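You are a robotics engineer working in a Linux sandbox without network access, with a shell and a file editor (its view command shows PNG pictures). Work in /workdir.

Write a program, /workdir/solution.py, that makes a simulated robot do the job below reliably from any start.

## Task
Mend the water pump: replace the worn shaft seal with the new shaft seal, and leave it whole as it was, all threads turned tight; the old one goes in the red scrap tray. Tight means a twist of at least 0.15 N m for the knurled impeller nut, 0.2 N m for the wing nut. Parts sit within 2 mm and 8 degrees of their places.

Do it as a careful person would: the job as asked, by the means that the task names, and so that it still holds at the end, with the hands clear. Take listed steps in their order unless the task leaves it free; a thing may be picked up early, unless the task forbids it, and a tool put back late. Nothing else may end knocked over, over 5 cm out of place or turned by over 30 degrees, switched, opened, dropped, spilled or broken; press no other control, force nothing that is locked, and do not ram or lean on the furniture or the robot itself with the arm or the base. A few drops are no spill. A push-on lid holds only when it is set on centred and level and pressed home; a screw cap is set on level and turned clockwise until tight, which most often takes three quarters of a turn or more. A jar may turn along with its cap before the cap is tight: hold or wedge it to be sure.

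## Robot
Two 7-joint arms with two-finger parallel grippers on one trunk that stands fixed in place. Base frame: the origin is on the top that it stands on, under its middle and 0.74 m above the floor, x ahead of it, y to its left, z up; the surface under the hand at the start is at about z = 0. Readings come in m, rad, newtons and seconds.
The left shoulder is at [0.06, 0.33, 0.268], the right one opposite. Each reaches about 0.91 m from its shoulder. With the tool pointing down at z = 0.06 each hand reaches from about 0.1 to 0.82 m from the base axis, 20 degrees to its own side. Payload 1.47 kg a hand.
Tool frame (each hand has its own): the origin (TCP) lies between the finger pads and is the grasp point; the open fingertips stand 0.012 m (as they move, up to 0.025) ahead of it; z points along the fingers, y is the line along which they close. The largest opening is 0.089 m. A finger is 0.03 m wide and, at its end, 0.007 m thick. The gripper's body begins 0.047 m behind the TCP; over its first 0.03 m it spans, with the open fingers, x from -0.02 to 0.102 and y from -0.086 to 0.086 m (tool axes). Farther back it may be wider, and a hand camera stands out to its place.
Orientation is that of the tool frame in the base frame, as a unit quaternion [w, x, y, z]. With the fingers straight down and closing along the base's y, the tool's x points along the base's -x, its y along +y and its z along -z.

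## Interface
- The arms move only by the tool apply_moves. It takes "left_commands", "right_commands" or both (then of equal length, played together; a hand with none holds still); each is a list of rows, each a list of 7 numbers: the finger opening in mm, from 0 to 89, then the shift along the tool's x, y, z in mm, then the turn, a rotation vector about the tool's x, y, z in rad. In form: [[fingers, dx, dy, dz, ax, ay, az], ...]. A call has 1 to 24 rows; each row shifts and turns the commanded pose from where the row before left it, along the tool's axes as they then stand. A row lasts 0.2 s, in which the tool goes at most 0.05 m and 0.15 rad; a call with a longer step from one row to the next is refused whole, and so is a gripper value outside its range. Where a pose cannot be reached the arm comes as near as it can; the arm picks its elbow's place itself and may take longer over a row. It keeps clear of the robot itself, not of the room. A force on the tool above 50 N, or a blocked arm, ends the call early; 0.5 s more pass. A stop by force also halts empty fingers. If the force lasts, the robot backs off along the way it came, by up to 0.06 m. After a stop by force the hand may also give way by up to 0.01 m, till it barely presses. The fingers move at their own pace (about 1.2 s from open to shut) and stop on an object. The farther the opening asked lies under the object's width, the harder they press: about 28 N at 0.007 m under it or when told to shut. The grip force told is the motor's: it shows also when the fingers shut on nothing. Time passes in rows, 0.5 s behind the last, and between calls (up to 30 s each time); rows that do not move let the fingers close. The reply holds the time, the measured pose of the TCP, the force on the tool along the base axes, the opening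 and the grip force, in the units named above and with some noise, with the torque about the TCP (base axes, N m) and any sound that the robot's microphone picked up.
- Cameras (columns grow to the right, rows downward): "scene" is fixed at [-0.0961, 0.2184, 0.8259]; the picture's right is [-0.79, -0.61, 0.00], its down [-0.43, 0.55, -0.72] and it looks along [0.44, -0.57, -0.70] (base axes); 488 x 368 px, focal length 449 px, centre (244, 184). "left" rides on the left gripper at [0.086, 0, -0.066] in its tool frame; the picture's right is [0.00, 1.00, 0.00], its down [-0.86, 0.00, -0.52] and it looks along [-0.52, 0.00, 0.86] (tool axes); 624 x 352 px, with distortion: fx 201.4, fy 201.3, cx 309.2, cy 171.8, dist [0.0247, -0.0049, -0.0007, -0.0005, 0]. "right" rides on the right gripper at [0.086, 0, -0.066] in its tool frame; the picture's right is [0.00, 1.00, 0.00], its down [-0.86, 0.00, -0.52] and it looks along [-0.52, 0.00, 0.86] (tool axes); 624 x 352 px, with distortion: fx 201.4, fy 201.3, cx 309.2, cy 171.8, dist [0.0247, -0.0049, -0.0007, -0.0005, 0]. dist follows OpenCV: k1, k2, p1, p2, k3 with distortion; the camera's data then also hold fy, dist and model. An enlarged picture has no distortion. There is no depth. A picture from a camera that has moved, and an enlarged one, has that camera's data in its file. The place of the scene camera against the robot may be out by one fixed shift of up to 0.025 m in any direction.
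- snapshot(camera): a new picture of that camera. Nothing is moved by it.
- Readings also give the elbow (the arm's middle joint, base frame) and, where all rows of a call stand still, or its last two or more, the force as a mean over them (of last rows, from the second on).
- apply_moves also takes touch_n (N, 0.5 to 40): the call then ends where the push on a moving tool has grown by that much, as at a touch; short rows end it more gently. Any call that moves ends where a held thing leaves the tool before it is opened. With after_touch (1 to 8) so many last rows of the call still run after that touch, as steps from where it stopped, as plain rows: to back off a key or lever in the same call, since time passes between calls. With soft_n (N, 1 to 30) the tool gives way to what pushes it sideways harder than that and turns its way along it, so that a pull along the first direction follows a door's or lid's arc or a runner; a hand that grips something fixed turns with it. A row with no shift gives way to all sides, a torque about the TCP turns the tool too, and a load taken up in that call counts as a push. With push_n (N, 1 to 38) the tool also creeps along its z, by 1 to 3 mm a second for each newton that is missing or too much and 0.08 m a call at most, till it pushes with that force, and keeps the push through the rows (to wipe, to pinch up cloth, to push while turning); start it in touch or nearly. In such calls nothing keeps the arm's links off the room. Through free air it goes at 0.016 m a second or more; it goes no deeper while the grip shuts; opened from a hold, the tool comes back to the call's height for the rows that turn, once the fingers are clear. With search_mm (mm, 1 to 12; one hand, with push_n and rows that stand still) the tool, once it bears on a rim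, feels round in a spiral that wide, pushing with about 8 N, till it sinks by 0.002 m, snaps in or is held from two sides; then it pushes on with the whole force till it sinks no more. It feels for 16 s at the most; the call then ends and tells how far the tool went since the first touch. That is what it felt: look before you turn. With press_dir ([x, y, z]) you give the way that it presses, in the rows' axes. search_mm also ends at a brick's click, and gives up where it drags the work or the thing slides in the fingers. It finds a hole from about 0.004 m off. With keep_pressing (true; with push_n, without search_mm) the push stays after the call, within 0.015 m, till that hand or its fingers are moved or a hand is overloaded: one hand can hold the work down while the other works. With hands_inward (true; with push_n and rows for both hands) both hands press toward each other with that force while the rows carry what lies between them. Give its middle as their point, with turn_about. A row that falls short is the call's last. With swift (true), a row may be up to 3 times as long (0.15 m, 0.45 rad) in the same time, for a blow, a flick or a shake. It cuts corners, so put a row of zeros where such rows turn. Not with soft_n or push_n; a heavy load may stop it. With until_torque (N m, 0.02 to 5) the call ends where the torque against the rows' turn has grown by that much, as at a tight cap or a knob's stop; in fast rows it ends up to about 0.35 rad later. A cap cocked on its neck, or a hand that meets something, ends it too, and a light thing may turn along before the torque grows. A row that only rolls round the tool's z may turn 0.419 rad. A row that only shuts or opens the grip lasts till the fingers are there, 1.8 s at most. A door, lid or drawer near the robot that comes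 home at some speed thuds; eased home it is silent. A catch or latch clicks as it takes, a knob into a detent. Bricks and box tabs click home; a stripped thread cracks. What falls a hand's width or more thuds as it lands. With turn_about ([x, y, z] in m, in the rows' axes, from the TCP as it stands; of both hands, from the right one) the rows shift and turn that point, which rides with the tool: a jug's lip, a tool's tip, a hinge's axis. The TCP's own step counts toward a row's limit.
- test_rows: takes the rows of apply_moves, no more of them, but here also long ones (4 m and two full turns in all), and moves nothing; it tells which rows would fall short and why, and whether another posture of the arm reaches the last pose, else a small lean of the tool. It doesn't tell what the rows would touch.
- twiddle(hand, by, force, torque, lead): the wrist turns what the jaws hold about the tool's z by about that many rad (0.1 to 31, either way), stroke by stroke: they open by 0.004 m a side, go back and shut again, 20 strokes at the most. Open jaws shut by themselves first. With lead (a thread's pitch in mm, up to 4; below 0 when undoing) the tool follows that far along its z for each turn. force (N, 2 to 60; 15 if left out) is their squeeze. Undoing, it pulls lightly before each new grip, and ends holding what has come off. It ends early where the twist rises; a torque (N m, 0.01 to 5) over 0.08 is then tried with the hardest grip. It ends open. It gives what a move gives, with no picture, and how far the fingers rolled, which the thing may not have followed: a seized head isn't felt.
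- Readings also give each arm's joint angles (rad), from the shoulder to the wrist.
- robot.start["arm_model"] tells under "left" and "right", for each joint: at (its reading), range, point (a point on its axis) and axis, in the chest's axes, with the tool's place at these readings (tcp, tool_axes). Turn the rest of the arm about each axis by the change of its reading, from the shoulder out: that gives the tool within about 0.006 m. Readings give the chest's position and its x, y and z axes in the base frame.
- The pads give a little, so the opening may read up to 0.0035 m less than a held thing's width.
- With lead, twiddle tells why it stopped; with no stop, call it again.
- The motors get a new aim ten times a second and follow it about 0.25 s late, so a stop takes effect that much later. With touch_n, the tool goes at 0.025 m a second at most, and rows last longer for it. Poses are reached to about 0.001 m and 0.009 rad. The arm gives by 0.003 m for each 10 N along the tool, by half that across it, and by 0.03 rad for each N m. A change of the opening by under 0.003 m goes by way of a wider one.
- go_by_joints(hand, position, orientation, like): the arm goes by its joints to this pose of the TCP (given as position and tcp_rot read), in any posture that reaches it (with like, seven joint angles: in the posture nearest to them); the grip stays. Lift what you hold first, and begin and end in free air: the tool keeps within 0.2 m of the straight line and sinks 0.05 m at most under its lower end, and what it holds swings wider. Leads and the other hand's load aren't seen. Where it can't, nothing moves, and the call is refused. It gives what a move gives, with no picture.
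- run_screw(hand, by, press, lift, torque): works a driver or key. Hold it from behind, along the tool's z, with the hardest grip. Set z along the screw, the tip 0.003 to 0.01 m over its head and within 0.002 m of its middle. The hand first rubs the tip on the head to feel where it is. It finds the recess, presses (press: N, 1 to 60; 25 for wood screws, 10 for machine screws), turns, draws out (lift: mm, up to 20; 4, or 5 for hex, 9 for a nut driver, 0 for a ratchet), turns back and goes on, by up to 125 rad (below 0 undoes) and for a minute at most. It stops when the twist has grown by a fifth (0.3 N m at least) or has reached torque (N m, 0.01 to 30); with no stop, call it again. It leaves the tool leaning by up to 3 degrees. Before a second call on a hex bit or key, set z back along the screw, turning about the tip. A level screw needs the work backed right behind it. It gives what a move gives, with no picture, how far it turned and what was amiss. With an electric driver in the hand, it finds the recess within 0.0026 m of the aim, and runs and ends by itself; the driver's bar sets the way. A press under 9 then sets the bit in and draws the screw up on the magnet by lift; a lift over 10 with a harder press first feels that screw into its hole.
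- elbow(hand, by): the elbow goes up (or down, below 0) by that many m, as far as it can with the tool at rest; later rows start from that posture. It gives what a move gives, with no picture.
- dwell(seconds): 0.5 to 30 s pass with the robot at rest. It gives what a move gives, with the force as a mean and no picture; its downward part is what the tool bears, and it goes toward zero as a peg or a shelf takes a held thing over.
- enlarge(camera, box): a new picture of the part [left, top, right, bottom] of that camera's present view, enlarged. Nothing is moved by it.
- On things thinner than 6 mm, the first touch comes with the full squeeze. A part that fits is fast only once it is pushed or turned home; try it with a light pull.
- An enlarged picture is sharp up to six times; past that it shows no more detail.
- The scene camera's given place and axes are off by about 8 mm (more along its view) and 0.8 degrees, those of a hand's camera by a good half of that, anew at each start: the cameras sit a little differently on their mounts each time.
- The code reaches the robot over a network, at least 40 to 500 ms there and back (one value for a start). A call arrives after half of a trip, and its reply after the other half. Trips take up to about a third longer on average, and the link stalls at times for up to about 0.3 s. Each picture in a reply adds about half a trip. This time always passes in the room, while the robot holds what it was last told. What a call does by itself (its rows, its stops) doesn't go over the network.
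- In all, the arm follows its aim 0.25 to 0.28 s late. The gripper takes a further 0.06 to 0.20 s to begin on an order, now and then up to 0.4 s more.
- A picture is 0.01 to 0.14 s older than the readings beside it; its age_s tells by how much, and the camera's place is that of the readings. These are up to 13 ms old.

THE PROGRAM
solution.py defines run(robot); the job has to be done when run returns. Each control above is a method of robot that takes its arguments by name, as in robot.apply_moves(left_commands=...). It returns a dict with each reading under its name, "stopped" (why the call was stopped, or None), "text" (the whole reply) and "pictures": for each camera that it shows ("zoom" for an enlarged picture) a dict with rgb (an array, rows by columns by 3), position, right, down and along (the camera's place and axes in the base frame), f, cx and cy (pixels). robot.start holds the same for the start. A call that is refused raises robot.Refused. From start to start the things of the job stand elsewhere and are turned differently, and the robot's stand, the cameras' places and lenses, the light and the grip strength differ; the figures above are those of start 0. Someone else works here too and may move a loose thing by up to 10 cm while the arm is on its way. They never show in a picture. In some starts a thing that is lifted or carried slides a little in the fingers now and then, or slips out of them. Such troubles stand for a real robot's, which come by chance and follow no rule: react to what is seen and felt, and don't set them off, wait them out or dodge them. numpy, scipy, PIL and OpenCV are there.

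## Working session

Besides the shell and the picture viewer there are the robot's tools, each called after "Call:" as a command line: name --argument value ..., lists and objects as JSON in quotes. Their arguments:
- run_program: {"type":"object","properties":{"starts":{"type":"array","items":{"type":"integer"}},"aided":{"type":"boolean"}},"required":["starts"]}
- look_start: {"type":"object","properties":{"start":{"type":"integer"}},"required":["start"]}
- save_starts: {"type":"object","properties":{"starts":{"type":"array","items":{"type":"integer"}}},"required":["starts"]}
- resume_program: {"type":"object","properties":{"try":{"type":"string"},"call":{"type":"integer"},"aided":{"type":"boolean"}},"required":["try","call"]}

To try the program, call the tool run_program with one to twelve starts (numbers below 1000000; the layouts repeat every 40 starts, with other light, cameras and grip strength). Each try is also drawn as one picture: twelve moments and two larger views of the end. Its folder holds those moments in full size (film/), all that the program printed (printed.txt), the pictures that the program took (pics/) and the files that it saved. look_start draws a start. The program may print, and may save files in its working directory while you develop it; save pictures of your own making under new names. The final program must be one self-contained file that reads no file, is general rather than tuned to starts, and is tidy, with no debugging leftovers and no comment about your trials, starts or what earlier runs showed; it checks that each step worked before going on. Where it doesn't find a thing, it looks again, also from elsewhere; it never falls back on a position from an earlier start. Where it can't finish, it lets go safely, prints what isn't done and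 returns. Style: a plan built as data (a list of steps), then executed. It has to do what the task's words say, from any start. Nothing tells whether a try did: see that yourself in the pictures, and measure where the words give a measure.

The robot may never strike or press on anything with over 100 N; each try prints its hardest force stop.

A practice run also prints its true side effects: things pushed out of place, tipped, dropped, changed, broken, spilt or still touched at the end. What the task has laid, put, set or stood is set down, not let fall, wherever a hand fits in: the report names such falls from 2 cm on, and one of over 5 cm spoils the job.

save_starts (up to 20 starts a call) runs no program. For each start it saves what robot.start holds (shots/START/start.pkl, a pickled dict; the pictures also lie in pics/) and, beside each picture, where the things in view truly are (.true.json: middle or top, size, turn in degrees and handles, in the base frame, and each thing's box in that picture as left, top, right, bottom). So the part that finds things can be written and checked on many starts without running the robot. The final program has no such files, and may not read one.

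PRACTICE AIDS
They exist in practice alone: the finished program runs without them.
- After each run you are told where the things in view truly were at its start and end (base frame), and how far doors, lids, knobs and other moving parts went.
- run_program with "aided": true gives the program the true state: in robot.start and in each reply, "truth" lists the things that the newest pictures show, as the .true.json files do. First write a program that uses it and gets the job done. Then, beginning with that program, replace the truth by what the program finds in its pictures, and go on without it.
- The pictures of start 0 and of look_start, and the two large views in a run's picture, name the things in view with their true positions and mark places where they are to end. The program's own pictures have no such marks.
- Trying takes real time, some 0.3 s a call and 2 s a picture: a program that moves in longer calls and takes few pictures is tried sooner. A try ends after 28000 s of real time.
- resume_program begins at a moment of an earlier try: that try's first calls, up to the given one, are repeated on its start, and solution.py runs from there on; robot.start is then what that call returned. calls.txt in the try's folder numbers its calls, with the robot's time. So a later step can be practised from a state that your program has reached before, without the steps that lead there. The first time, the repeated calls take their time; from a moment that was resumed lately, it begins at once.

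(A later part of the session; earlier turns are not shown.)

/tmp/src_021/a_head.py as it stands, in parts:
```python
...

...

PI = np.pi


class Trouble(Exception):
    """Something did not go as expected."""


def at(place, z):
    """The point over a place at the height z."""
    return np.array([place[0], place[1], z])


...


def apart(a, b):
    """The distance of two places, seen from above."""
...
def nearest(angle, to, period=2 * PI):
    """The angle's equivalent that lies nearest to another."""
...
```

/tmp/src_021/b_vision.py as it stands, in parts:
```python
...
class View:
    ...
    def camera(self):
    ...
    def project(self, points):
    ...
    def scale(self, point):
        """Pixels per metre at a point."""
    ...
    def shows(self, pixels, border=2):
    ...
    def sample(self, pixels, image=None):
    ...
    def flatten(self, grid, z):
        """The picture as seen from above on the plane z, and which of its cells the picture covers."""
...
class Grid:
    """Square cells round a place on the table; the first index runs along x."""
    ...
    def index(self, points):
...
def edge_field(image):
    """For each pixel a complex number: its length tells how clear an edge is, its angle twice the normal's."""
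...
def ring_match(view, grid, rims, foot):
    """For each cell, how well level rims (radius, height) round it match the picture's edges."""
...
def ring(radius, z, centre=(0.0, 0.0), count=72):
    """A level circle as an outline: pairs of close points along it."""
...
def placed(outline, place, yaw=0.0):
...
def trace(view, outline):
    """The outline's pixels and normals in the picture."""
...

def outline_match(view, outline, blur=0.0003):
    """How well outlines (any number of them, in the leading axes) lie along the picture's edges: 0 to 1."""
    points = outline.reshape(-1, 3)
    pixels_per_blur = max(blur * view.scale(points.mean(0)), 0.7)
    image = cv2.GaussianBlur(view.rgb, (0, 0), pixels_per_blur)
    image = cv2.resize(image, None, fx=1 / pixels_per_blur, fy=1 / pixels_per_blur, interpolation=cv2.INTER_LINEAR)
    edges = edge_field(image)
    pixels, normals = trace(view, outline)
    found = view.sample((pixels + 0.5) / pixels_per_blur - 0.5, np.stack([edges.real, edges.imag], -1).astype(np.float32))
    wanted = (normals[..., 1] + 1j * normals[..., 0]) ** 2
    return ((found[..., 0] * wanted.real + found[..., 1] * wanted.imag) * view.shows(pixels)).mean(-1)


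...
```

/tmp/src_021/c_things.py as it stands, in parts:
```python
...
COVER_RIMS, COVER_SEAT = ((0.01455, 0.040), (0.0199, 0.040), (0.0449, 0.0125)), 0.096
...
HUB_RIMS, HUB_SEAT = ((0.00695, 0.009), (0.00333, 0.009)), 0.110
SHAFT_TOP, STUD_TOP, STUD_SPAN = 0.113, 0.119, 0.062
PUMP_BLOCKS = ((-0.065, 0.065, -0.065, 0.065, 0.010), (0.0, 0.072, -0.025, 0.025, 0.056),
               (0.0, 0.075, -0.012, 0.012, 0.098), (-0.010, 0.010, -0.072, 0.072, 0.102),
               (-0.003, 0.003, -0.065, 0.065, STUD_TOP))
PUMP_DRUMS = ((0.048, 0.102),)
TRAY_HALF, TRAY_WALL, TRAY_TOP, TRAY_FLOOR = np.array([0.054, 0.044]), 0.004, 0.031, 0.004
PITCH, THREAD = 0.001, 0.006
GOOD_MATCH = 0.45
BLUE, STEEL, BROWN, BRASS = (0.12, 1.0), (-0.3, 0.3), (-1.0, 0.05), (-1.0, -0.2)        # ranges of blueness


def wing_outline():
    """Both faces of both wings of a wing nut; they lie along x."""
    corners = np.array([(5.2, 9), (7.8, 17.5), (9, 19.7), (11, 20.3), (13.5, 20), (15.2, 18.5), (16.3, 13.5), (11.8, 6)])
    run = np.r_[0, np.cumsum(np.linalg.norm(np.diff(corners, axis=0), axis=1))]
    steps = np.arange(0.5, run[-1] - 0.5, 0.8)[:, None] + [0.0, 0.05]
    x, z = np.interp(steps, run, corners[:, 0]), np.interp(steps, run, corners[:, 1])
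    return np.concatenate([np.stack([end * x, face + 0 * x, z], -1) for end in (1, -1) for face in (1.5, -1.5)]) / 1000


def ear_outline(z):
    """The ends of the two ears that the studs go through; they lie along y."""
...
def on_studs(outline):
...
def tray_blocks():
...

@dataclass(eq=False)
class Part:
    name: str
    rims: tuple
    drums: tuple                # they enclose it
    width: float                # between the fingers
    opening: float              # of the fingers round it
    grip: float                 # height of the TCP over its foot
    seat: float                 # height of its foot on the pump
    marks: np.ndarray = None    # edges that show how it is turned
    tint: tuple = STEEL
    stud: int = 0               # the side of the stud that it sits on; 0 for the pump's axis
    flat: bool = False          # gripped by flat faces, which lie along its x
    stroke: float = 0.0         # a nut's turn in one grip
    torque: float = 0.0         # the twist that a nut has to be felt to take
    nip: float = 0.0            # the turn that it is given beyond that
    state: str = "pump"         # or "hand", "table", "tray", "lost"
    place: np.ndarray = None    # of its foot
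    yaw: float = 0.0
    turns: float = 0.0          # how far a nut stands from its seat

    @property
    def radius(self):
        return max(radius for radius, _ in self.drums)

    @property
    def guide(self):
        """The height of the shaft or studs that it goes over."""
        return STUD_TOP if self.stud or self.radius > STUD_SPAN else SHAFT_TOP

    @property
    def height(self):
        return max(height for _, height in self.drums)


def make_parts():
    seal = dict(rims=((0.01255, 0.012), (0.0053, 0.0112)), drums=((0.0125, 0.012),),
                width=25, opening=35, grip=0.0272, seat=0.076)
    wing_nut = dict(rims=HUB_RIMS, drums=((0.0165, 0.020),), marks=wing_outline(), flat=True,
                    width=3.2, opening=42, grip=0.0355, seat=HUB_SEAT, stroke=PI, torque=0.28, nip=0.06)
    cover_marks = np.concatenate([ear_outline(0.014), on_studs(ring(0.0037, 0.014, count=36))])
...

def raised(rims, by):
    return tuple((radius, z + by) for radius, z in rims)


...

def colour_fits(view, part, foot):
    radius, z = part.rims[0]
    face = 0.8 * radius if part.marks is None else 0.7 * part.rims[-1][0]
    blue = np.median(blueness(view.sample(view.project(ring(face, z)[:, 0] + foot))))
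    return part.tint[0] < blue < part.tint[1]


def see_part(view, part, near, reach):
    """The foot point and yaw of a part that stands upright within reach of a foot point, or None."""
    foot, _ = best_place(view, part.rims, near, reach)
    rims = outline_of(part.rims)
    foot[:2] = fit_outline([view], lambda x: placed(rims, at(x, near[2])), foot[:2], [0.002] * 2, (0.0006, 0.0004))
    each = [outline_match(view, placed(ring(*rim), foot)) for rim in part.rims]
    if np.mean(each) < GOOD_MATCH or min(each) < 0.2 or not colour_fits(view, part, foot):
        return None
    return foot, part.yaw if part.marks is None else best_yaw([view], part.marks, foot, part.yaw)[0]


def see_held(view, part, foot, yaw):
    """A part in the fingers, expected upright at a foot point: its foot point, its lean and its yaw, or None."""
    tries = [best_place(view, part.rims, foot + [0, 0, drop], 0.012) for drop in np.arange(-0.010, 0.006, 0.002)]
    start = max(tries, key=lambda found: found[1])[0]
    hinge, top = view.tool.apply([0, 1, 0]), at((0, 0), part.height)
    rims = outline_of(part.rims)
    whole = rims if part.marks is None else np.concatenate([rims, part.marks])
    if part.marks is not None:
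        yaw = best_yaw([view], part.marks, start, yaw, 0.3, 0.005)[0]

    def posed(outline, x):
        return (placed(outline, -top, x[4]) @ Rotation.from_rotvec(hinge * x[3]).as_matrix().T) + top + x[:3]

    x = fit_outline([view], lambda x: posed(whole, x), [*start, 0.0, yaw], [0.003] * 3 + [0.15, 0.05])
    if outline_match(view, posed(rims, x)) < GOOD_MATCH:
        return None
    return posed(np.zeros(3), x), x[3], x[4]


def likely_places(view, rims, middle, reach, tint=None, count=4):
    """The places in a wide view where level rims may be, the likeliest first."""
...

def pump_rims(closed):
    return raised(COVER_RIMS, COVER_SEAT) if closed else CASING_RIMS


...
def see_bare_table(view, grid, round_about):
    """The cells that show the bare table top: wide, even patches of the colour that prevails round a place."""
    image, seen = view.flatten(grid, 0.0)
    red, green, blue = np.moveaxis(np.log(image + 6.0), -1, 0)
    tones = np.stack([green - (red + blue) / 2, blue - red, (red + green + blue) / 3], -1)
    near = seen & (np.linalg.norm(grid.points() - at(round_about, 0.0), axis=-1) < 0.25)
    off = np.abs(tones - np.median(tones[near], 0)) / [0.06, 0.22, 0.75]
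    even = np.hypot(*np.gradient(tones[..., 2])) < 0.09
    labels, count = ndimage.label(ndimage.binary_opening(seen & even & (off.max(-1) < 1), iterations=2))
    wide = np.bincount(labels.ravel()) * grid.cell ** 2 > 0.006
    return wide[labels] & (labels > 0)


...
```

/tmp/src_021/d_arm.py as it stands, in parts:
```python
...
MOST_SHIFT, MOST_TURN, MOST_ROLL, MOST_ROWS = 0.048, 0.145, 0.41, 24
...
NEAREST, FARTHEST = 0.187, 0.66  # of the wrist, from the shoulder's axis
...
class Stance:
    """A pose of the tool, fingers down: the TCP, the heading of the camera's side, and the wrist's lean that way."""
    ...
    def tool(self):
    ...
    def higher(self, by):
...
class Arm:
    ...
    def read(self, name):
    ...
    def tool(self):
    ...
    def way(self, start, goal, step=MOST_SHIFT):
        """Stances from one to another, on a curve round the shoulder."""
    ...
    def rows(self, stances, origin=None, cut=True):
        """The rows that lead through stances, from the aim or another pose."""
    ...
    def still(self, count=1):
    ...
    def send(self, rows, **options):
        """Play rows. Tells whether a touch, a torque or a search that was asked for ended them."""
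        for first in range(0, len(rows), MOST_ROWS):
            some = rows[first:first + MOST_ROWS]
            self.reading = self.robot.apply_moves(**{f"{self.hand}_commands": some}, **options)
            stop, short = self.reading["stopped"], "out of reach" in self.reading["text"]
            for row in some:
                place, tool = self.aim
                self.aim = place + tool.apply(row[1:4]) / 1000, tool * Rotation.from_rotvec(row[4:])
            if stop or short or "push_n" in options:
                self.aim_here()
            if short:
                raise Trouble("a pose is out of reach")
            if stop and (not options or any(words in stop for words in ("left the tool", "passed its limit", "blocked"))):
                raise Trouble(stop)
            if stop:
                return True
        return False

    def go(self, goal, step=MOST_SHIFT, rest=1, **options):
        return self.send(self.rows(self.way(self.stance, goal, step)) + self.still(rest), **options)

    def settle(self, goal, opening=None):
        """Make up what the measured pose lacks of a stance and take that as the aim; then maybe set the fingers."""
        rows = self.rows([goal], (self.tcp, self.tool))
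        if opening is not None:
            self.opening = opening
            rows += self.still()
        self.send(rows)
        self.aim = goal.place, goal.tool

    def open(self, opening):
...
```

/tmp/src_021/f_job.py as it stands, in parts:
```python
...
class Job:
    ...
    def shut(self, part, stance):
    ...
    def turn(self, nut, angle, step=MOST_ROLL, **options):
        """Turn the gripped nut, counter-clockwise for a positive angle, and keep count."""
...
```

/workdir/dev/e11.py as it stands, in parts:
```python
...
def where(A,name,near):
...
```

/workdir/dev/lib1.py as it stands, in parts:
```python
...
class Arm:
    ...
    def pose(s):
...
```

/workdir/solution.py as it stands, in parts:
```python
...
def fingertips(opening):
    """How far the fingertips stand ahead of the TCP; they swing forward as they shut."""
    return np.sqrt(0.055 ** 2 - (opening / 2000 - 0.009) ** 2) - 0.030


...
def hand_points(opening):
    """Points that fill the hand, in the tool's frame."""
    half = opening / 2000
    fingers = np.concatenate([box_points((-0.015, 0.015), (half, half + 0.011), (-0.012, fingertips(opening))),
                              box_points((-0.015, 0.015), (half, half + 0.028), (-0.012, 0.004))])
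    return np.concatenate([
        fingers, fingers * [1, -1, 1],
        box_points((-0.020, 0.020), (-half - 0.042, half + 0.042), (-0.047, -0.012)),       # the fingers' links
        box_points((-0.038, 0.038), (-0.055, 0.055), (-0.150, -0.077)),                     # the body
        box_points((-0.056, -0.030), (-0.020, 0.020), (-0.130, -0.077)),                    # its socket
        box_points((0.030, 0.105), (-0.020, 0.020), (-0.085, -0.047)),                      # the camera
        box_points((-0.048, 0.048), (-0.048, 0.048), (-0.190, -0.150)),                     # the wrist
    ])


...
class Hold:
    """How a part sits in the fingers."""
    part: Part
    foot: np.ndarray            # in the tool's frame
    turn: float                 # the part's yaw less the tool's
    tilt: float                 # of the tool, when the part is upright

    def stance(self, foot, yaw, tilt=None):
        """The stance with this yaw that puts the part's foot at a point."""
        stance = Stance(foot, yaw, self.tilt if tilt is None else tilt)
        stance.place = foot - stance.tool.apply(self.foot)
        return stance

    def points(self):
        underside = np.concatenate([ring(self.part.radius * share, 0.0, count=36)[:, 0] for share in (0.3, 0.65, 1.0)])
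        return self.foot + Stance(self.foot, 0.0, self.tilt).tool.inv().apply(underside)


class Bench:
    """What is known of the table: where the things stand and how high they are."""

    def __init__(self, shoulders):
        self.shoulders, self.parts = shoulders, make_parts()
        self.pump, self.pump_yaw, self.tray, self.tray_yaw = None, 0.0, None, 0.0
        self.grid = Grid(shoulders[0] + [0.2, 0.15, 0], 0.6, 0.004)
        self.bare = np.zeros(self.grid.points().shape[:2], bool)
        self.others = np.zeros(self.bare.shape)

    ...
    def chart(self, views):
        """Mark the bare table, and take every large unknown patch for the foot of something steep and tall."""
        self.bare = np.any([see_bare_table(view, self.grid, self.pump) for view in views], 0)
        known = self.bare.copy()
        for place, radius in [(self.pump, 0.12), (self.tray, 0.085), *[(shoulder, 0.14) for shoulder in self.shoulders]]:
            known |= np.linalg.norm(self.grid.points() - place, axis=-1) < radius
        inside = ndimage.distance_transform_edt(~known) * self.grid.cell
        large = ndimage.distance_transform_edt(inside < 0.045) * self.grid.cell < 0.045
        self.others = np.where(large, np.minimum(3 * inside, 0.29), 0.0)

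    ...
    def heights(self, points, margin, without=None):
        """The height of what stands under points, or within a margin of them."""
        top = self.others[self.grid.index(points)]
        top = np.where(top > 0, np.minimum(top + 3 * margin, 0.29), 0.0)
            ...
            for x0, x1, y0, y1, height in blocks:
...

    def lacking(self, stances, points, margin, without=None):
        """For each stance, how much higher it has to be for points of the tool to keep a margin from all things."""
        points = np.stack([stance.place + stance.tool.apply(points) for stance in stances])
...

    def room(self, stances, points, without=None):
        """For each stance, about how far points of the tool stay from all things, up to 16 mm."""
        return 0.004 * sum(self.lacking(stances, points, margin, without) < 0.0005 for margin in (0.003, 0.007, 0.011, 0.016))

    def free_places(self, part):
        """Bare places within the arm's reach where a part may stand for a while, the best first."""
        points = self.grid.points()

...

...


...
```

```bash
cd /workdir; grep -h "DROP" runs/022_start*/log.txt | cut -c8-150 | awk '{$1=$1};1' | sort -k2,3 | cut -c6-110
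```

```text
cover table from [-11.1, 226.3, 90.4] -> ('[-8.1, 227.3, 20.0]', 0) pic 38
cover table from [-56.9, 219.8, 139.8] -> ('[-59.1, 219.8, 20.0]', 0) pic 30
cover table from [-80.9, 212.1, 103.7] -> ('[-104.9, 212.1, 20.0]', 0) pic 30
cover table from [-92.9, 215.8, 123.2] -> ('[-89.9, 214.0, 20.0]', 0) pic 30
cover table from [24.7, 245.9, 80.0] -> ('[19.8, 248.0, 20.0]', 0) pic 28
cover table from [45.6, 229.9, 132.6] -> ('[46.3, 229.0, 20.0]', 0) pic 30
cover table from [77.0, 213.8, 148.6] -> ('[76.1, 215.8, 20.0]', 0) pic 30
cover table from [77.2, 213.9, 76.3] -> ('[66.1, 219.9, 20.0]', 0) pic 30
first wing nut edge from [-19.0, 82.5, 175.0] -> ('[-18.9, 82.2, 10.0]', 0) pic 14
first wing nut seat from [-0.9, 64.0, 175.7] -> ('[87.1, 67.0, 6.0]', 115) pic 14
first wing nut table from [-58.8, 137.9, 89.6] -> ('[-61.9, 139.9, 10.0]', 0) pic 14
first wing nut table from [-67.0, 153.8, 94.4] -> ('[-69.9, 153.8, 10.0]', 0) pic 14
first wing nut table from [149.6, 81.9, 93.1] -> ('[149.3, 82.0, 10.0]', 0) pic 14
first wing nut table from [71.1, 156.1, 70.7] -> ('[54.1, 168.1, 7.0]', 90) pic 14
first wing nut table from [87.1, 147.8, 164.0] -> ('[88.9, 149.8, 10.0]', 0) pic 14
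first wing nut table from [92.7, -102.1, 128.9] -> ('[92.8, -102.0, 10.0]', 0) pic 14
first wing nut table from [96.9, 126.3, 98.3] -> ('[96.9, 127.3, 10.0]', 0) pic 22
impeller edge from [-35.4, -46.8, 175.0] -> ('[-141.7, -173.0, 9.0]', 177) pic 44
impeller edge from [9.8, 37.9, 175.0] -> ('[6.1, 32.9, 116.0]', 26) pic 44
impeller seat from [-0.4, 3.4, 190.2] -> ('[-0.1, -0.2, 96.0]', 0) pic 46
impeller seat from [0.2, -1.4, 178.5] -> ('[-0.2, -0.0, 96.0]', 0) pic 42
impeller seat from [1.5, 2.9, 182.2] -> ('[0.1, -0.0, 96.0]', 0) pic 44
impeller table from [148.9, 234.3, 98.9] -> ('[146.9, 233.3, 8.0]', 0) pic 52
knurled nut edge from [-4.0, -36.3, 175.0] -> ('[-5.9, -38.2, 108.0]', 0) pic 37
knurled nut edge from [-54.7, -5.8, 175.0] -> None pic 37
knurled nut edge from [15.1, 0.1, 175.0] -> ('[26.3, 1.0, 105.0]', 90) pic 37
knurled nut edge from [32.1, -0.2, 175.0] -> ('[22.1, -2.1, 100.0]', 180) pic 37
knurled nut seat from [-0.2, 0.2, 176.5] -> ('[-0.1, -0.2, 116.0]', 0) pic 37
knurled nut seat from [2.9, -0.3, 169.6] -> ('[20.8, -5.0, 100.0]', 180) pic 35
knurled nut seat from [2.9, 0.9, 189.9] -> ('[9.1, 21.1, 100.0]', 180) pic 37
knurled nut table from [44.9, 134.3, 156.2] -> ('[42.9, 127.3, 6.0]', 0) pic 45
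new seal edge from [-27.6, -10.9, 175.0] -> ('[-23.9, -6.1, 89.0]', 90) pic 60
new seal edge from [47.8, 16.8, 175.0] -> ('[44.8, 125.9, 13.0]', 90) pic 51
new seal table from [-28.9, 131.8, 157.8] -> ('[-27.9, 133.0, 6.0]', 0) pic 60
new seal table from [-3.3, 141.9, 163.3] -> ('[67.8, 107.0, 13.0]', 90) pic 59
new seal table from [-51.1, 130.3, 80.4] -> ('[-25.1, 122.3, 6.0]', 180) pic 66
new seal table from [-92.9, 111.8, 97.7] -> ('[-97.1, 109.8, 6.0]', 0) pic 62
new seal table from [101.0, 105.8, 112.5] -> ('[102.1, 108.8, 6.0]', 0) pic 57
new seal table from [115.1, 120.1, 159.6] -> ('[68.1, 155.1, 6.0]', 180) pic 54
new seal table from [79.1, 147.3, 147.3] -> ('[106.0, 115.1, 6.0]', 0) pic 58
second wing nut edge from [16.2, -99.2, 175.0] -> ('[16.9, -101.7, 10.0]', 0) pic 29
second wing nut seat from [-0.6, -59.2, 189.0] -> ('[-9.9, -37.9, 117.0]', 90) pic 21
second wing nut seat from [-1.5, -62.2, 174.0] -> ('[0.1, -61.8, 126.0]', 0) pic 21
second wing nut seat from [1.1, -59.5, 176.2] -> ('[-0.1, -91.2, 6.0]', 115) pic 21
second wing nut seat from [4.8, -65.5, 185.6] -> ('[64.1, -71.1, 9.0]', 73) pic 21
second wing nut table from [-55.3, 129.9, 134.7] -> ('[-55.2, 131.0, 10.0]', 0) pic 21
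second wing nut table from [-58.4, 137.9, 145.6] -> ('[-60.7, 138.0, 10.0]', 0) pic 21
second wing nut table from [129.0, -90.2, 104.3] -> ('[128.1, -90.2, 10.0]', 0) pic 21
second wing nut table from [27.1, 143.8, 75.9] -> ('[25.1, 145.0, 10.0]', 0) pic 21
second wing nut table from [70.9, 156.2, 140.6] -> ('[-9.0, 62.1, 126.0]', 0) pic 15
worn seal edge from [-4.6, -58.4, 175.0] -> ('[-8.1, -100.7, 12.0]', 90) pic 59
worn seal seat from [-0.9, 0.9, 192.9] -> ('[0.1, -0.2, 82.0]', 0) pic 45
worn seal table from [-92.9, 103.8, 103.5] -> ('[-91.9, 105.0, 6.0]', 0) pic 53
worn seal table from [141.6, 25.9, 156.6] -> ('[133.3, 49.0, 6.0]', 0) pic 51
worn seal table from [27.1, 143.8, 106.8] -> ('[26.9, 140.8, 6.0]', 0) pic 55
```

```bash
cd /workdir; sed -n 425,462p runs/021_start15/log.txt | cut -c1-330
```

```text
 521.5   < hold [-0.3, 0.0, 27.5] gap 24.7
 523.0     #265 apply 4  p [87.7, -103.9, 72.2] y83 l0.1 F [0.3, 0.3, -0.1] T 0.02 w24.7 g21 J3 -0.3 J7 0.2 
 523.0  PEEK new seal seen ('[-3.1, 0.1, 2.5]', 'lean -0.5') true ('[0.2, 0.3, -0.3]', 0) pic 44
 523.0  > insert new seal
 523.0   > overlook [253.0, -120.2, 0.0] 0.200 0.050 0.456
 523.0    > travel S([205.6, -136.3, 200.0] y24 t0)
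 526.3       #267 apply 9  p [204.1, -138.6, 200.9] y24 l0.3 F [0.5, 0.3, -0.4] T 0.01 w24.7 g21 J3 -0.3 J7 0.7 
 526.3   > check_pump
 526.3   < check_pump True
 526.3   > travel S([253.3, -120.1, 157.5] y21 t0)
 528.3      #269 apply 3  p [251.8, -123.2, 158.9] y21 l0.2 F [0.0, -0.3, -0.6] T 0.03 w24.7 g21 J3 -0.4 J7 0.7 
 529.2     #270 apply 1  p [253.4, -119.0, 157.4] y21 l0.1 F [-0.3, -0.3, -0.5] T 0.0 w24.7 g20 J3 -0.4 J7 0.7 
 530.6     #271 apply 3 touch=3 p [253.9, -119.3, 144.3] y21 l0.4 F [-0.5, 0.2, -0.6] T 0.01 w24.7 g21 J3 -0.4 J7 0.7 
 531.6     #272 apply 1  p [253.8, -119.0, 146.5] y21 l0.2 F [0.0, 0.9, 0.1] T -0.02 w24.7 g21 J3 -0.4 J7 0.7 
 533.6     #273 apply 12 touch=3 p [253.9, -119.1, 129.5] y21 l0.2 F [0.4, -0.3, -0.1] T 0.02 w24.7 g21 J3 -0.4 J7 0.7 stopped in row 6 : the force on the tool changed by as much as was asked
 534.9     #274 apply 11 touch=8 p [254.2, -118.6, 129.0] y21 l0.2 F [-0.3, -0.9, -0.2] T -0.01 w24.7 g21 J3 -0.4 J7 0.7 stopped in row 3 : the force on the tool changed by as much as was asked
 537.4     #275 apply 8 push_=10 searc=4 p [254.1, -119.6, 123.1] y21 l0.4 F [0.0, -0.5, -0.3] T -0.01 w24.7 g21 J3 -0.4 J7 0.7 the right tool went since the first touch: [-0.0003, -0.0005, -0.0052] | stopped in row 8 : it sank and bears again, or is held from two sides; 
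 539.4     #276 apply 6 push_=14 p [253.9, -119.5, 108.2] y21 l0.3 F [0.0, 0.0, 0.5] T 0.05 w24.7 g21 J3 -0.4 J7 0.7 
 539.4   !! TROUBLE the new seal does not go on
 539.4  > recover
 541.8     #277 apply 8 touch=7 p [253.9, -119.4, 138.6] y21 l0.3 F [0.2, 0.4, -0.5] T -0.04 w24.7 g21 J3 -0.4 J7 0.7 
 541.8   > park
 541.8    < best_stance S([87.9, -103.6, 27.5] y83 t0)
 541.8    PEEK new seal seen ('[-3.5, 0.0, 0.2]', 'lean -2.8') true ('[-0.9, 0.2, -1.9]', 3) pic 46
 541.8    > lower S([87.9, -103.6, 27.5] y83 t0) table
 541.8     > travel S([87.9, -103.6, 47.5] y83 t0)
 543.8        #279 apply 1  p [253.9, -120.3, 157.5] y21 l0.5 F [-0.7, 0.0, -0.4] T -0.03 w24.7 g21 J3 -0.4 J7 0.7 
 546.1        #280 apply 8  p [87.9, -104.3, 156.5] y83 l0.2 F [-0.2, 0.0, 0.2] T -0.01 w24.7 g21 J3 -0.2 J7 0.2 
 547.9        #281 apply 5  p [88.6, -103.1, 47.4] y83 l0.3 F [-0.2, 0.3, 0.4] T 0.0 w24.7 g21 J3 -0.3 J7 0.2 
 548.8       #282 apply 1  p [88.4, -103.8, 47.4] y83 l0.2 F [-0.2, -0.6, 1.1] T -0.02 w24.7 g21 J3 -0.3 J7 0.2 
 550.1       #283 apply 3 touch=3 p [87.9, -104.5, 35.8] y83 l0.2 F [-0.1, -0.7, -0.2] T -0.02 w24.7 g21 J3 -0.3 J7 0.2 
 551.8       #284 apply 9 touch=2.5 p [88.0, -104.5, 30.1] y83 l0.2 F [0.4, -0.2, 0.2] T -0.01 w24.7 g21 J3 -0.3 J7 0.2 stopped in row 5 : the force on the tool changed by as much as was asked
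 551.8     > let_go table [88.0, -104.9, 0.0]
 552.9        #285 apply 1  p [86.8, -105.0, 30.3] y83 l0.2 F [1.7, -0.4, 0.0] T -0.01 w34.8 g0 J3 -0.3 J7 0.2 
 554.4        #286 apply 4  p [87.4, -105.7, 76.0] y83 l0.2 F [-0.5, -1.1, -0.1] T 0.01 w34.8 g0 J3 -0.3 J7 0.2 
 554.4        tint new seal 0.47 match [0.97 0.97]
 554.4    < spot new seal near [88.0, -104.9, 0.0] True [87.6, -106.4, 0.0] yaw 61.9 TRUE [88.0, -106.0, 6.0] foot 0 yaw 148.0 tilt 0 pic 47
 554.4  > pick_up new seal
```

```bash
cd /workdir
cp -r src src_021
python3 - <<'E'
import re
p='src/a_head.py'; s=open(p).read()
s=s.replace('''class Trouble(Exception):
    """Something did not go as expected."""
''','''class Trouble(Exception):
    """Something did not go as expected."""


class OutOfReach(Trouble):
    """The arm fell short of a pose."""
''').replace('PI = np.pi\n','PI = np.pi\nUPRIGHT = np.array([0.0, 0.0, 1.0])\n')
open(p,'w').write(s)

p='src/b_vision.py'; s=open(p).read()
i=s.index('def outline_match')
s=s[:i]+'''def edge_support(view, outline, blur):
    """For each point of outlines (any number of them, in the leading axes), how well an edge runs along it: up to 1."""
    step = max(blur * view.scale(outline.reshape(-1, 3).mean(0)), 0.7)
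    image = cv2.resize(cv2.GaussianBlur(view.rgb, (0, 0), step), None, fx=1 / step, fy=1 / step, interpolation=cv2.INTER_LINEAR)
    edges = edge_field(image)
    pixels, normals = trace(view, outline)
    found = view.sample((pixels + 0.5) / step - 0.5, np.stack([edges.real, edges.imag], -1).astype(np.float32))
    wanted = (normals[..., 1] + 1j * normals[..., 0]) ** 2
    return (found[..., 0] * wanted.real + found[..., 1] * wanted.imag) * view.shows(pixels)


def outline_match(view, outline, blur=0.0003):
    return edge_support(view, outline, blur).mean(-1)


def tones(rgb):
    """Greenness, blueness and brightness, each on a log scale."""
    red, green, blue = np.moveaxis(np.log(rgb + 6.0), -1, 0)
    return np.stack([green - (red + blue) / 2, blue - red, (red + green + blue) / 3], -1)


def blueness(rgb):
    return tones(rgb)[..., 1]


def redness(rgb):
    return (rgb[..., 0] - rgb[..., 1]) / (rgb[..., 0] + rgb[..., 1] + 12.0)
'''
open(p,'w').write(s)

p='src/c_things.py'; s=open(p).read()
def rep(a,b,n=1):
    global s
    assert s.count(a)>=1,a
    s=s.replace(a,b)
def between(a,b,new):
    global s
    i=s.index(a); j=s.index(b,i); s=s[:i]+new+s[j:]
between('PUMP_BLOCKS =','TRAY_HALF,','''PUMP_BLOCKS = ((-0.065, 0.065, -0.065, 0.065, 0.010), (0.0, 0.072, -0.025, 0.025, 0.056),
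               (0.0, 0.075, -0.012, 0.012, 0.098), (-0.010, 0.010, -0.072, 0.072, 0.102),
               (-0.003, 0.003, 0.059, 0.065, STUD_TOP), (-0.003, 0.003, -0.065, -0.059, STUD_TOP))
PUMP_DRUMS = ((0.048, 0.102), (0.005, SHAFT_TOP))
''')
between('BLUE, STEEL, BROWN','\n\ndef wing_outline','')
between('    corners = np.array([(5.2, 9)','    run =','''    corners = np.array([(5.5, 9.2), (8.6, 18), (9.8, 19.6), (11, 20), (13.5, 20), (15, 19), (15.9, 17.3), (16.5, 12.3),
                        (16.2, 11.2), (12.2, 5.2), (7, 2.9)])
''')
between('@dataclass(eq=False)\nclass Part','def raised','''@dataclass(eq=False)
class Part:
    """A part of the pump, and what is known of where it is.

    Its state is "pump" (in its place), "loose" (over its shaft or studs, but not known to be home), "hand",
    "table" (seen to stand upright there), "fallen" (lying anywhere, anyhow), "tray" or "lost".
    """
    name: str
    hue: tuple                  # its greenness and blueness
    rims: tuple                 # those that show best from above
    more_rims: tuple
    drums: tuple                # these and its blocks enclose it
    width: float                # between the fingers
    opening: float              # of the fingers round it
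    grip: float                 # height of the TCP over its foot
    waist: float                # height at which it is taken when it is not upright
    seat: float                 # height of its foot on the pump
    blocks: tuple = ()
    marks: np.ndarray = None    # edges that show how it is turned
    stud: int = 0               # the side of the stud that it sits on; 0 for the pump's axis
    flat: bool = False          # gripped by flat faces, which lie along its x
    reversible: bool = False    # the same upside down
    stroke: float = 0.0         # a nut's turn in one grip
    torques: tuple = ()         # the twist that a nut is given; the lower ones are for fingers that slip
    state: str = "pump"
    place: np.ndarray = None    # of its foot
    axis: np.ndarray = None     # from its foot to its top, when it has fallen
    yaw: float = 0.0
    rise: float = 0.0           # how far it stands over its seat

    @property
    def radius(self):
        return max([radius for radius, _ in self.drums] + [block[3] for block in self.blocks])

    @property
    def height(self):
        return max(height for _, height in self.drums)

    @property
    def guide(self):
        """The height of the shaft or studs that it goes over."""
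        return STUD_TOP if self.stud or self.radius > STUD_SPAN else SHAFT_TOP


def make_parts():
    seal = dict(rims=((0.01255, 0.012), (0.0053, 0.0112)), more_rims=((0.01255, 0.0), (0.0053, 0.0008)),
                drums=((0.0125, 0.012),), width=25, opening=35, grip=0.0272, waist=0.006, seat=0.076, reversible=True)
    wing_nut = dict(hue=(0.0, 0.0), rims=HUB_RIMS, more_rims=raised(HUB_RIMS, -0.009), marks=wing_outline(),
                    drums=((0.0165, 0.020),), width=3.2, opening=42, grip=0.0355, waist=0.0135, seat=HUB_SEAT,
                    flat=True, stroke=PI, torques=(0.30, 0.24))
    parts = [
        Part("first wing nut", stud=1, **wing_nut),
        Part("second wing nut", stud=-1, **wing_nut),
        Part("cover", hue=(0.03, 0.55), rims=COVER_RIMS, more_rims=(),
             marks=np.concatenate([ear_outline(0.014), on_studs(ring(0.0037, 0.014, count=36))]),
             drums=((0.046, 0.016), (0.020, 0.040)), blocks=((-0.010, 0.010, -0.072, 0.072, 0.016),),
             width=40, opening=54, grip=0.046, waist=0.028, seat=COVER_SEAT),
        Part("knurled nut", hue=(0.0, 0.0), rims=((0.0106, 0.012), (0.0034, 0.012)), more_rims=((0.0106, 0.0), (0.0034, 0.0)),
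             drums=((0.011, 0.012),), width=22, opening=32, grip=0.028, waist=0.006, seat=0.104,
             reversible=True, stroke=4.6, torques=(0.22, 0.18, 0.155)),
        Part("impeller", hue=(0.34, -1.13), rims=((0.01095, 0.016), (0.0053, 0.016)), more_rims=((0.0239, 0.006), (0.033, 0.006)),
             drums=((0.033, 0.010), (0.011, 0.016)), width=22, opening=33, grip=0.0332, waist=0.014, seat=0.088),
        Part("worn seal", hue=(-0.05, -0.62), **seal),
        Part("new seal", hue=(-0.06, 0.88), state="lost", **seal),
    ]
    return {part.name: part for part in parts}


''')
between('def colour_fits','def see_part','''def colour_fits(view, part, foot):
    radius, z = max(part.rims)
    return abs(np.median(blueness(view.sample(view.project(ring(0.8 * radius, z)[:, 0] + foot)))) - part.hue[1]) < 0.65


''')
between('def see_held','def pump_rims','''def likely_places(view, rims, middle, reach, blue=False, count=4):
    """The places in a wide view where level rims may be, the likeliest first."""
    radius, top = max(rims)
    grid = Grid(middle, reach, max(0.0008, 0.8 / view.scale(at(middle, top))))
    score = ring_match(view, grid, rims, 0.0)
    if blue:
        colour = cv2.GaussianBlur(blueness(view.flatten(grid, top)[0]), (0, 0), 0.4 * radius / grid.cell)
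        score = score * np.clip(colour / 0.4, 0.2, 1.0)
    return [grid.place(index) for index in peaks(score, int(0.02 / grid.cell), 0.2)[:count]]


def peaks(score, size, least):
    """The indices at which a score is the best of its neighbourhood, the highest first."""
    found = np.argwhere((score == ndimage.maximum_filter(score, size)) & (score > least))
    return sorted(map(tuple, found), key=lambda index: -score[index])


def likeness(view, part, near):
    """For each pixel, how much a patch of the part's size and colour, with sharp edges, stands out there."""
    size, hue = part.radius * view.scale(near), np.array(part.hue)
    alike = np.exp(-0.5 * (((tones(view.smooth)[..., :2] - hue) / ([0.04, 0.15] + 0.2 * np.abs(hue))) ** 2).sum(-1))
    sharp = cv2.GaussianBlur(np.abs(edge_field(view.smooth)), (0, 0), 0.2 * size)
    cue = (alike * np.minimum(sharp / 0.15, 1)).astype(np.float32)
    return np.maximum(cv2.GaussianBlur(cue, (0, 0), 0.55 * size) - 0.8 * cv2.GaussianBlur(cue, (0, 0), 1.3 * size), 0)


@lru_cache(maxsize=None)
def edges_of(part):
    """A part's edges about its middle, and for each point on them the normals of two faces; it shows if one of them does."""
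    edges, faces = [], []
    for radius, z in part.rims + part.more_rims:
        outer = radius > 0.006
        edges.append(ring(radius, z, count=24 if outer else 12))
        level = np.tile(UPRIGHT if z > 0.003 else -UPRIGHT, (len(edges[-1]), 1))
        faces.append(np.stack([level, edges[-1][:, 0] * [1, 1, 0] if outer else level], 1))
    if part.marks is not None:
        edges.append(part.marks[::3])
        faces.append(np.tile([[0, 1, 0], [0, -1, 0]], (len(edges[-1]), 1, 1)))
    return np.concatenate(edges) - UPRIGHT * part.height / 2, np.concatenate(faces)


def pose_match(view, part, middles, turns, blur):
    """How well the edges that a part shows in each of many poses lie along the picture's."""
    (edges, faces), turns = edges_of(part), turns.as_matrix()
    outlines = (edges.reshape(-1, 3) @ turns.transpose(0, 2, 1) + middles[:, None]).reshape(len(middles), -1, 2, 3)
    to_camera = np.einsum("pji,pj->pi", turns, view.camera()[0] - middles)
    visible = (np.einsum("nki,pi->pnk", faces, to_camera) > 0).any(-1)
    return (edge_support(view, outlines, blur) * visible).sum(-1) / np.maximum(visible.sum(-1), 0.4 * len(edges))


def fit_pose(views, part, near):
    """The match, middle and rotation of the part's best pose near a point: many at random, then ever closer round the best."""
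    chance = np.random.default_rng(0)
    middles = near + chance.normal(0, max(0.003, part.radius / 7), (6000, 3)) * [1, 1, 2]
    middles[:, 2] = np.maximum(middles[:, 2], 0.006)
    turns = Rotation.from_quat(chance.normal(size=(len(middles), 4)))
    for blur, spread in ((0.0014, 0.5), (0.0012, 0.35), (0.001, 0.2), (0.0007, 0.12), (0.0005, 0.06), (0.0004, 0.0)):
        score = np.mean([pose_match(view, part, middles, turns, blur) for view in views], 0)
        best = np.repeat(np.argsort(-score)[:70], 20)
        middles = middles[best] + chance.normal(0, 0.004 * spread, (len(best), 3)) * [1, 1, 1.5]
        turns = Rotation.from_rotvec(chance.normal(0, 0.35 * spread, (len(best), 3))) * turns[best]
    return score.max(), middles[0], turns[0]


def see_lying(views, part, middle, reach, possible):
    """The poses in which a part may lie round a place, from views of several sides; possible(points) tells where it can be."""
    grid = Grid(middle, reach, 0.003)
    points = np.stack([grid.points(z) for z in np.arange(0.006, 0.15, 0.004)])
    score = 0.0
    for view in views:
        pixels = view.project(points)
        score = score + np.sqrt(view.sample(pixels, likeness(view, part, middle))[..., 0] * view.shows(pixels)) / len(views)
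    poses = [fit_pose(views, part, points[index]) for index in peaks(score * possible(points), (9, 7, 7), 0.1)[:8]]
    return [pose for pose in poses if possible(pose[1])]


''')
rep('''    red, green, blue = np.moveaxis(np.log(image + 6.0), -1, 0)
    tones = np.stack([green - (red + blue) / 2, blue - red, (red + green + blue) / 3], -1)
''','''    tone = tones(image)
''')
rep('np.abs(tones - np.median(tones[near], 0))','np.abs(tone - np.median(tone[near], 0))')
rep('np.gradient(tones[..., 2])','np.gradient(tone[..., 2])')
open(p,'w').write(s)

p='src/d_arm.py'; s=open(p).read()
rep('raise Trouble("a pose is out of reach")','raise OutOfReach("a pose is out of reach")')
between('    def go(self','    def settle','''    def go(self, goal, step=MOST_SHIFT, rest=1, **options):
        """Move to a stance; back again if the arm falls short of it."""
        start = self.stance
        try:
            return self.send(self.rows(self.way(start, goal, step)) + self.still(rest), **options)
        except OutOfReach:
            self.send(self.rows(self.way(self.stance, start, step)))
            raise

''')
open(p,'w').write(s)
E
cat > src/e_bench.py <<'E'


# ---------------------------------------------------------------- the bench, and the room that the hand needs

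def fingertips(opening):
    """How far the fingertips stand ahead of the TCP; they swing forward as they shut."""
    return np.sqrt(0.055 ** 2 - (opening / 2000 - 0.009) ** 2) - 0.030


def box_points(x, y, z, spacing=0.011):
    steps = [np.linspace(low, high, int((high - low) / step) + 2) for (low, high), step in zip((x, y, z), (spacing, spacing, 0.04))]
    return np.stack(np.meshgrid(*steps), -1).reshape(-1, 3)


@lru_cache(maxsize=None)
def hand_points(opening):
    """Points that fill the hand, in the tool's frame."""
    half = opening / 2000
    fingers = np.concatenate([box_points((-0.015, 0.015), (half, half + 0.011), (-0.012, fingertips(opening)), 0.007),
                              box_points((-0.015, 0.015), (half, half + 0.028), (-0.012, 0.004), 0.007)])
    return np.concatenate([
        fingers, fingers * [1, -1, 1],
        box_points((-0.020, 0.020), (-half - 0.042, half + 0.042), (-0.047, -0.012)),       # the fingers' links
        box_points((-0.038, 0.038), (-0.055, 0.055), (-0.150, -0.077)),                     # the body
        box_points((-0.056, -0.030), (-0.020, 0.020), (-0.130, -0.077)),                    # its socket
        box_points((0.030, 0.105), (-0.020, 0.020), (-0.085, -0.047)),                      # the camera
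        box_points((-0.048, 0.048), (-0.048, 0.048), (-0.190, -0.150), 0.02),               # the wrist
        box_points((-0.055, 0.055), (-0.055, 0.055), (-0.300, -0.220), 0.02),
    ])


@dataclass(eq=False)
class Hold:
    """How a part sits in the fingers."""
    part: Part
    foot: np.ndarray            # in the tool's frame
    turn: float                 # the part's yaw less the tool's
    tilt: float = 0.0           # of the tool, when the part is upright
    square: bool = True         # known to be upright and in the middle of the fingers

    def stance(self, foot, yaw, tilt=0.0):
        """The stance with this yaw and tilt that puts the part's foot at a point."""
        stance = Stance(foot, yaw, tilt)
        stance.place = foot - stance.tool.apply(self.foot)
        return stance

    def standing(self, foot, yaw, tilt):
        """Such a stance, raised so far that neither the hand nor the part dips below that point."""
        stance = self.stance(foot, yaw, tilt)
        lowest = stance.place[2] + stance.tool.apply(self.points(self.part.width))[:, 2].min()
        return stance.higher(max(foot[2] - lowest, 0.0))

    def points(self, opening):
        """Points of the hand at an opening and of the part, in the tool's frame."""
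        ends = np.concatenate([ring(self.part.radius * share, z, count=36)[:, 0]
                               for share, z in ((0.3, 0.0), (0.65, 0.0), (1.0, 0.0), (1.0, self.part.drums[0][1]))])
        return np.concatenate([hand_points(opening), self.foot + Stance(self.foot, 0.0, self.tilt).tool.inv().apply(ends)])


class Bench:
    """What is known of the table: where the things stand and how high they are."""

    def __init__(self, shoulders):
        self.shoulders, self.parts = shoulders, make_parts()
        self.pump, self.pump_yaw, self.tray, self.tray_yaw = None, 0.0, None, 0.0
        self.grid = Grid(shoulders[0] + [0.2, 0.15, 0], 0.6, 0.004)
        self.bare = np.zeros(self.grid.points().shape[:2], bool)
        self.others = np.zeros(self.bare.shape)

    @property
    def closed(self):
        return self.parts["cover"].state in ("pump", "loose")

    def seat(self, part):
        """Where a part's foot is while it is over its shaft or studs."""
        return placed(np.array([0, part.stud * STUD_SPAN, part.seat + part.rise]), self.pump, self.pump_yaw)

    def standing_parts(self, without):
        """Each part whose place is known, with that place and its yaw."""
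        for part in self.parts.values():
            if part is without or part.state in ("hand", "lost"):
                continue
            yield (part, self.seat(part), self.pump_yaw) if part.state in ("pump", "loose") else (part, part.place, part.yaw)

    def chart(self, views):
        """Mark the bare table, and take every large unknown patch for the foot of something steep and tall."""
        self.bare = np.any([see_bare_table(view, self.grid, self.pump) for view in views], 0)
        known = self.bare.copy()
        for place, radius in [(self.pump, 0.12), (self.tray, 0.085), *[(shoulder, 0.14) for shoulder in self.shoulders]]:
            known |= np.linalg.norm(self.grid.points() - place, axis=-1) < radius
        inside = ndimage.distance_transform_edt(~known) * self.grid.cell
        large = ndimage.distance_transform_edt(inside < 0.045) * self.grid.cell < 0.045
        self.others = np.where(large, np.minimum(3 * inside, 0.29), 0.0)

    def solids(self, without):
        """Place, yaw, blocks and drums of each known thing; the first ones are the robot's mast and the feet of its arms."""
        yield np.zeros(3), 0.0, (), ((0.04, 0.6),)
        for shoulder in self.shoulders:
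            yield shoulder, 0.0, (), ((0.062, 0.06),)
        if self.pump is not None:
            yield self.pump, self.pump_yaw, PUMP_BLOCKS, PUMP_DRUMS
            for part, place, yaw in self.standing_parts(without):
                yield place, yaw, part.blocks, part.drums
        if self.tray is not None:
            yield self.tray, self.tray_yaw, tray_blocks(), ()

    def heights(self, points, margin, without=None):
        """The height of what stands under points, or within a margin of them."""
        top = self.others[self.grid.index(points)]
        top = np.where(top > 0, np.minimum(top + 3 * margin, 0.29), 0.0)
        for place, yaw, blocks, drums in self.solids(without):
            x, y, _ = np.moveaxis(placed(points - place, 0.0, -yaw), -1, 0)
            for x0, x1, y0, y1, height in blocks:
                outside = (x - np.clip(x, x0, x1)) ** 2 + (y - np.clip(y, y0, y1)) ** 2
                top = np.maximum(top, (outside <= margin ** 2) * (place[2] + height))
            for radius, height in drums:
                top = np.maximum(top, (x * x + y * y <= (radius + margin) ** 2) * (place[2] + height))
        return top

    def lacking(self, stances, points, margin, without=None):
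        """For each stance, how much higher it has to be for points of the tool to keep a margin from all things."""
        points = np.stack([stance.place + stance.tool.apply(points) for stance in stances])
        top = self.heights(points, margin, without)
        return (top + (top > TRAY_FLOOR) * margin / 2 - points[..., 2]).max(1)

    def room(self, stances, points, without=None):
        """For each stance, about how far points of the tool stay from all things, up to 16 mm."""
        return 0.004 * sum(self.lacking(stances, points, margin, without) < 0.0005 for margin in (0.003, 0.007, 0.011, 0.016))

    def may_rest(self, part, points):
        """Whether a part's middle can be at points: not in mid-air, and not where another part is."""
        possible = points[..., 2] < self.heights(points, 0.01, part) + min(part.radius, 0.03) + 0.008
        for other, place, _ in self.standing_parts(part):
            if other.hue == part.hue:
                possible = possible & (np.linalg.norm(points - place - UPRIGHT * other.height / 2, axis=-1) > 0.012)
        return possible

    def note(self, part, middle, turn):
        """Take over the pose in which a part was seen to lie."""
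        side, _, axis = turn.as_matrix().T
        axis = -axis if part.reversible and axis[2] < 0 else axis
        part.axis = axis if axis[2] < np.cos(0.35) else UPRIGHT
        part.yaw = nearest(np.arctan2(side[1], side[0]), part.yaw, PI)
        part.place = middle - part.axis * part.height / 2
        lowest = part.place[2] if part.axis is UPRIGHT else middle[2] + turn.apply(edges_of(part)[0][:, 0])[:, 2].min()
        if lowest < 0.003:
            part.place[2] -= lowest
        rise = part.place[2] - part.seat
        if part.axis is UPRIGHT and apart(middle, self.seat(part)) < 0.004 and -0.004 < rise < part.guide - part.seat - 0.001:
            part.state, part.rise = "loose", 0.0 if rise < 0.0025 else THREAD if part.stroke else rise
        elif part.name == "worn seal" and (np.abs(placed(middle - self.tray, 0.0, -self.tray_yaw)) < [*TRAY_HALF, TRAY_TOP]).all():
            part.state = "tray"
        else:
            part.state = "fallen"

    def workable(self, points):
        """Whether the right hand can work at places without getting behind the mast or near the other arm."""
        own, other = (points - shoulder for shoulder in self.shoulders)
        return (own[..., 0] > 0.1 * np.abs(own[..., 1])) & (np.hypot(other[..., 0], other[..., 1]) > 0.17)

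    def free_places(self, part):
        """Bare places within the arm's reach where a part may stand for a while, the best first."""
        points = self.grid.points()

        def away(place):
            return np.linalg.norm(points - at(place, 0.0), axis=-1)

        cover, own = self.parts["cover"], self.shoulders[0]
        taken = [(self.pump, 0.11), (self.tray, 0.07), (np.zeros(3), 0.07), (self.shoulders[1], 0.1)]
        taken += [(place, other.radius + 0.005) for other, place, _ in self.standing_parts(part)]
        if self.closed and part is not cover:
            taken += [(place, cover.radius + 0.005) for place in islice(self.free_places(cover), 1)]
        spare = np.min([ndimage.distance_transform_edt(self.bare) * self.grid.cell,
                        *[away(place) - radius for place, radius in taken]], 0) - part.radius
        from_tall = np.minimum(ndimage.distance_transform_edt(self.others < 0.02) * self.grid.cell, away((0, 0)) - 0.04)
        cost = away(self.pump) - 3 * np.minimum(spare, 0.045) - 2 * np.minimum(from_tall, 0.12)
        cost[(spare < 0.005) | (away(own) < NEAREST + 0.04) | (away(own) > FARTHEST - 0.03) | ~self.workable(points)] = np.inf
        while np.isfinite(cost.min()):
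            place = points[np.unravel_index(np.argmin(cost), cost.shape)]
            yield place
            cost[away(place) < 0.03] = np.inf
E
```

```text
(no output)
```

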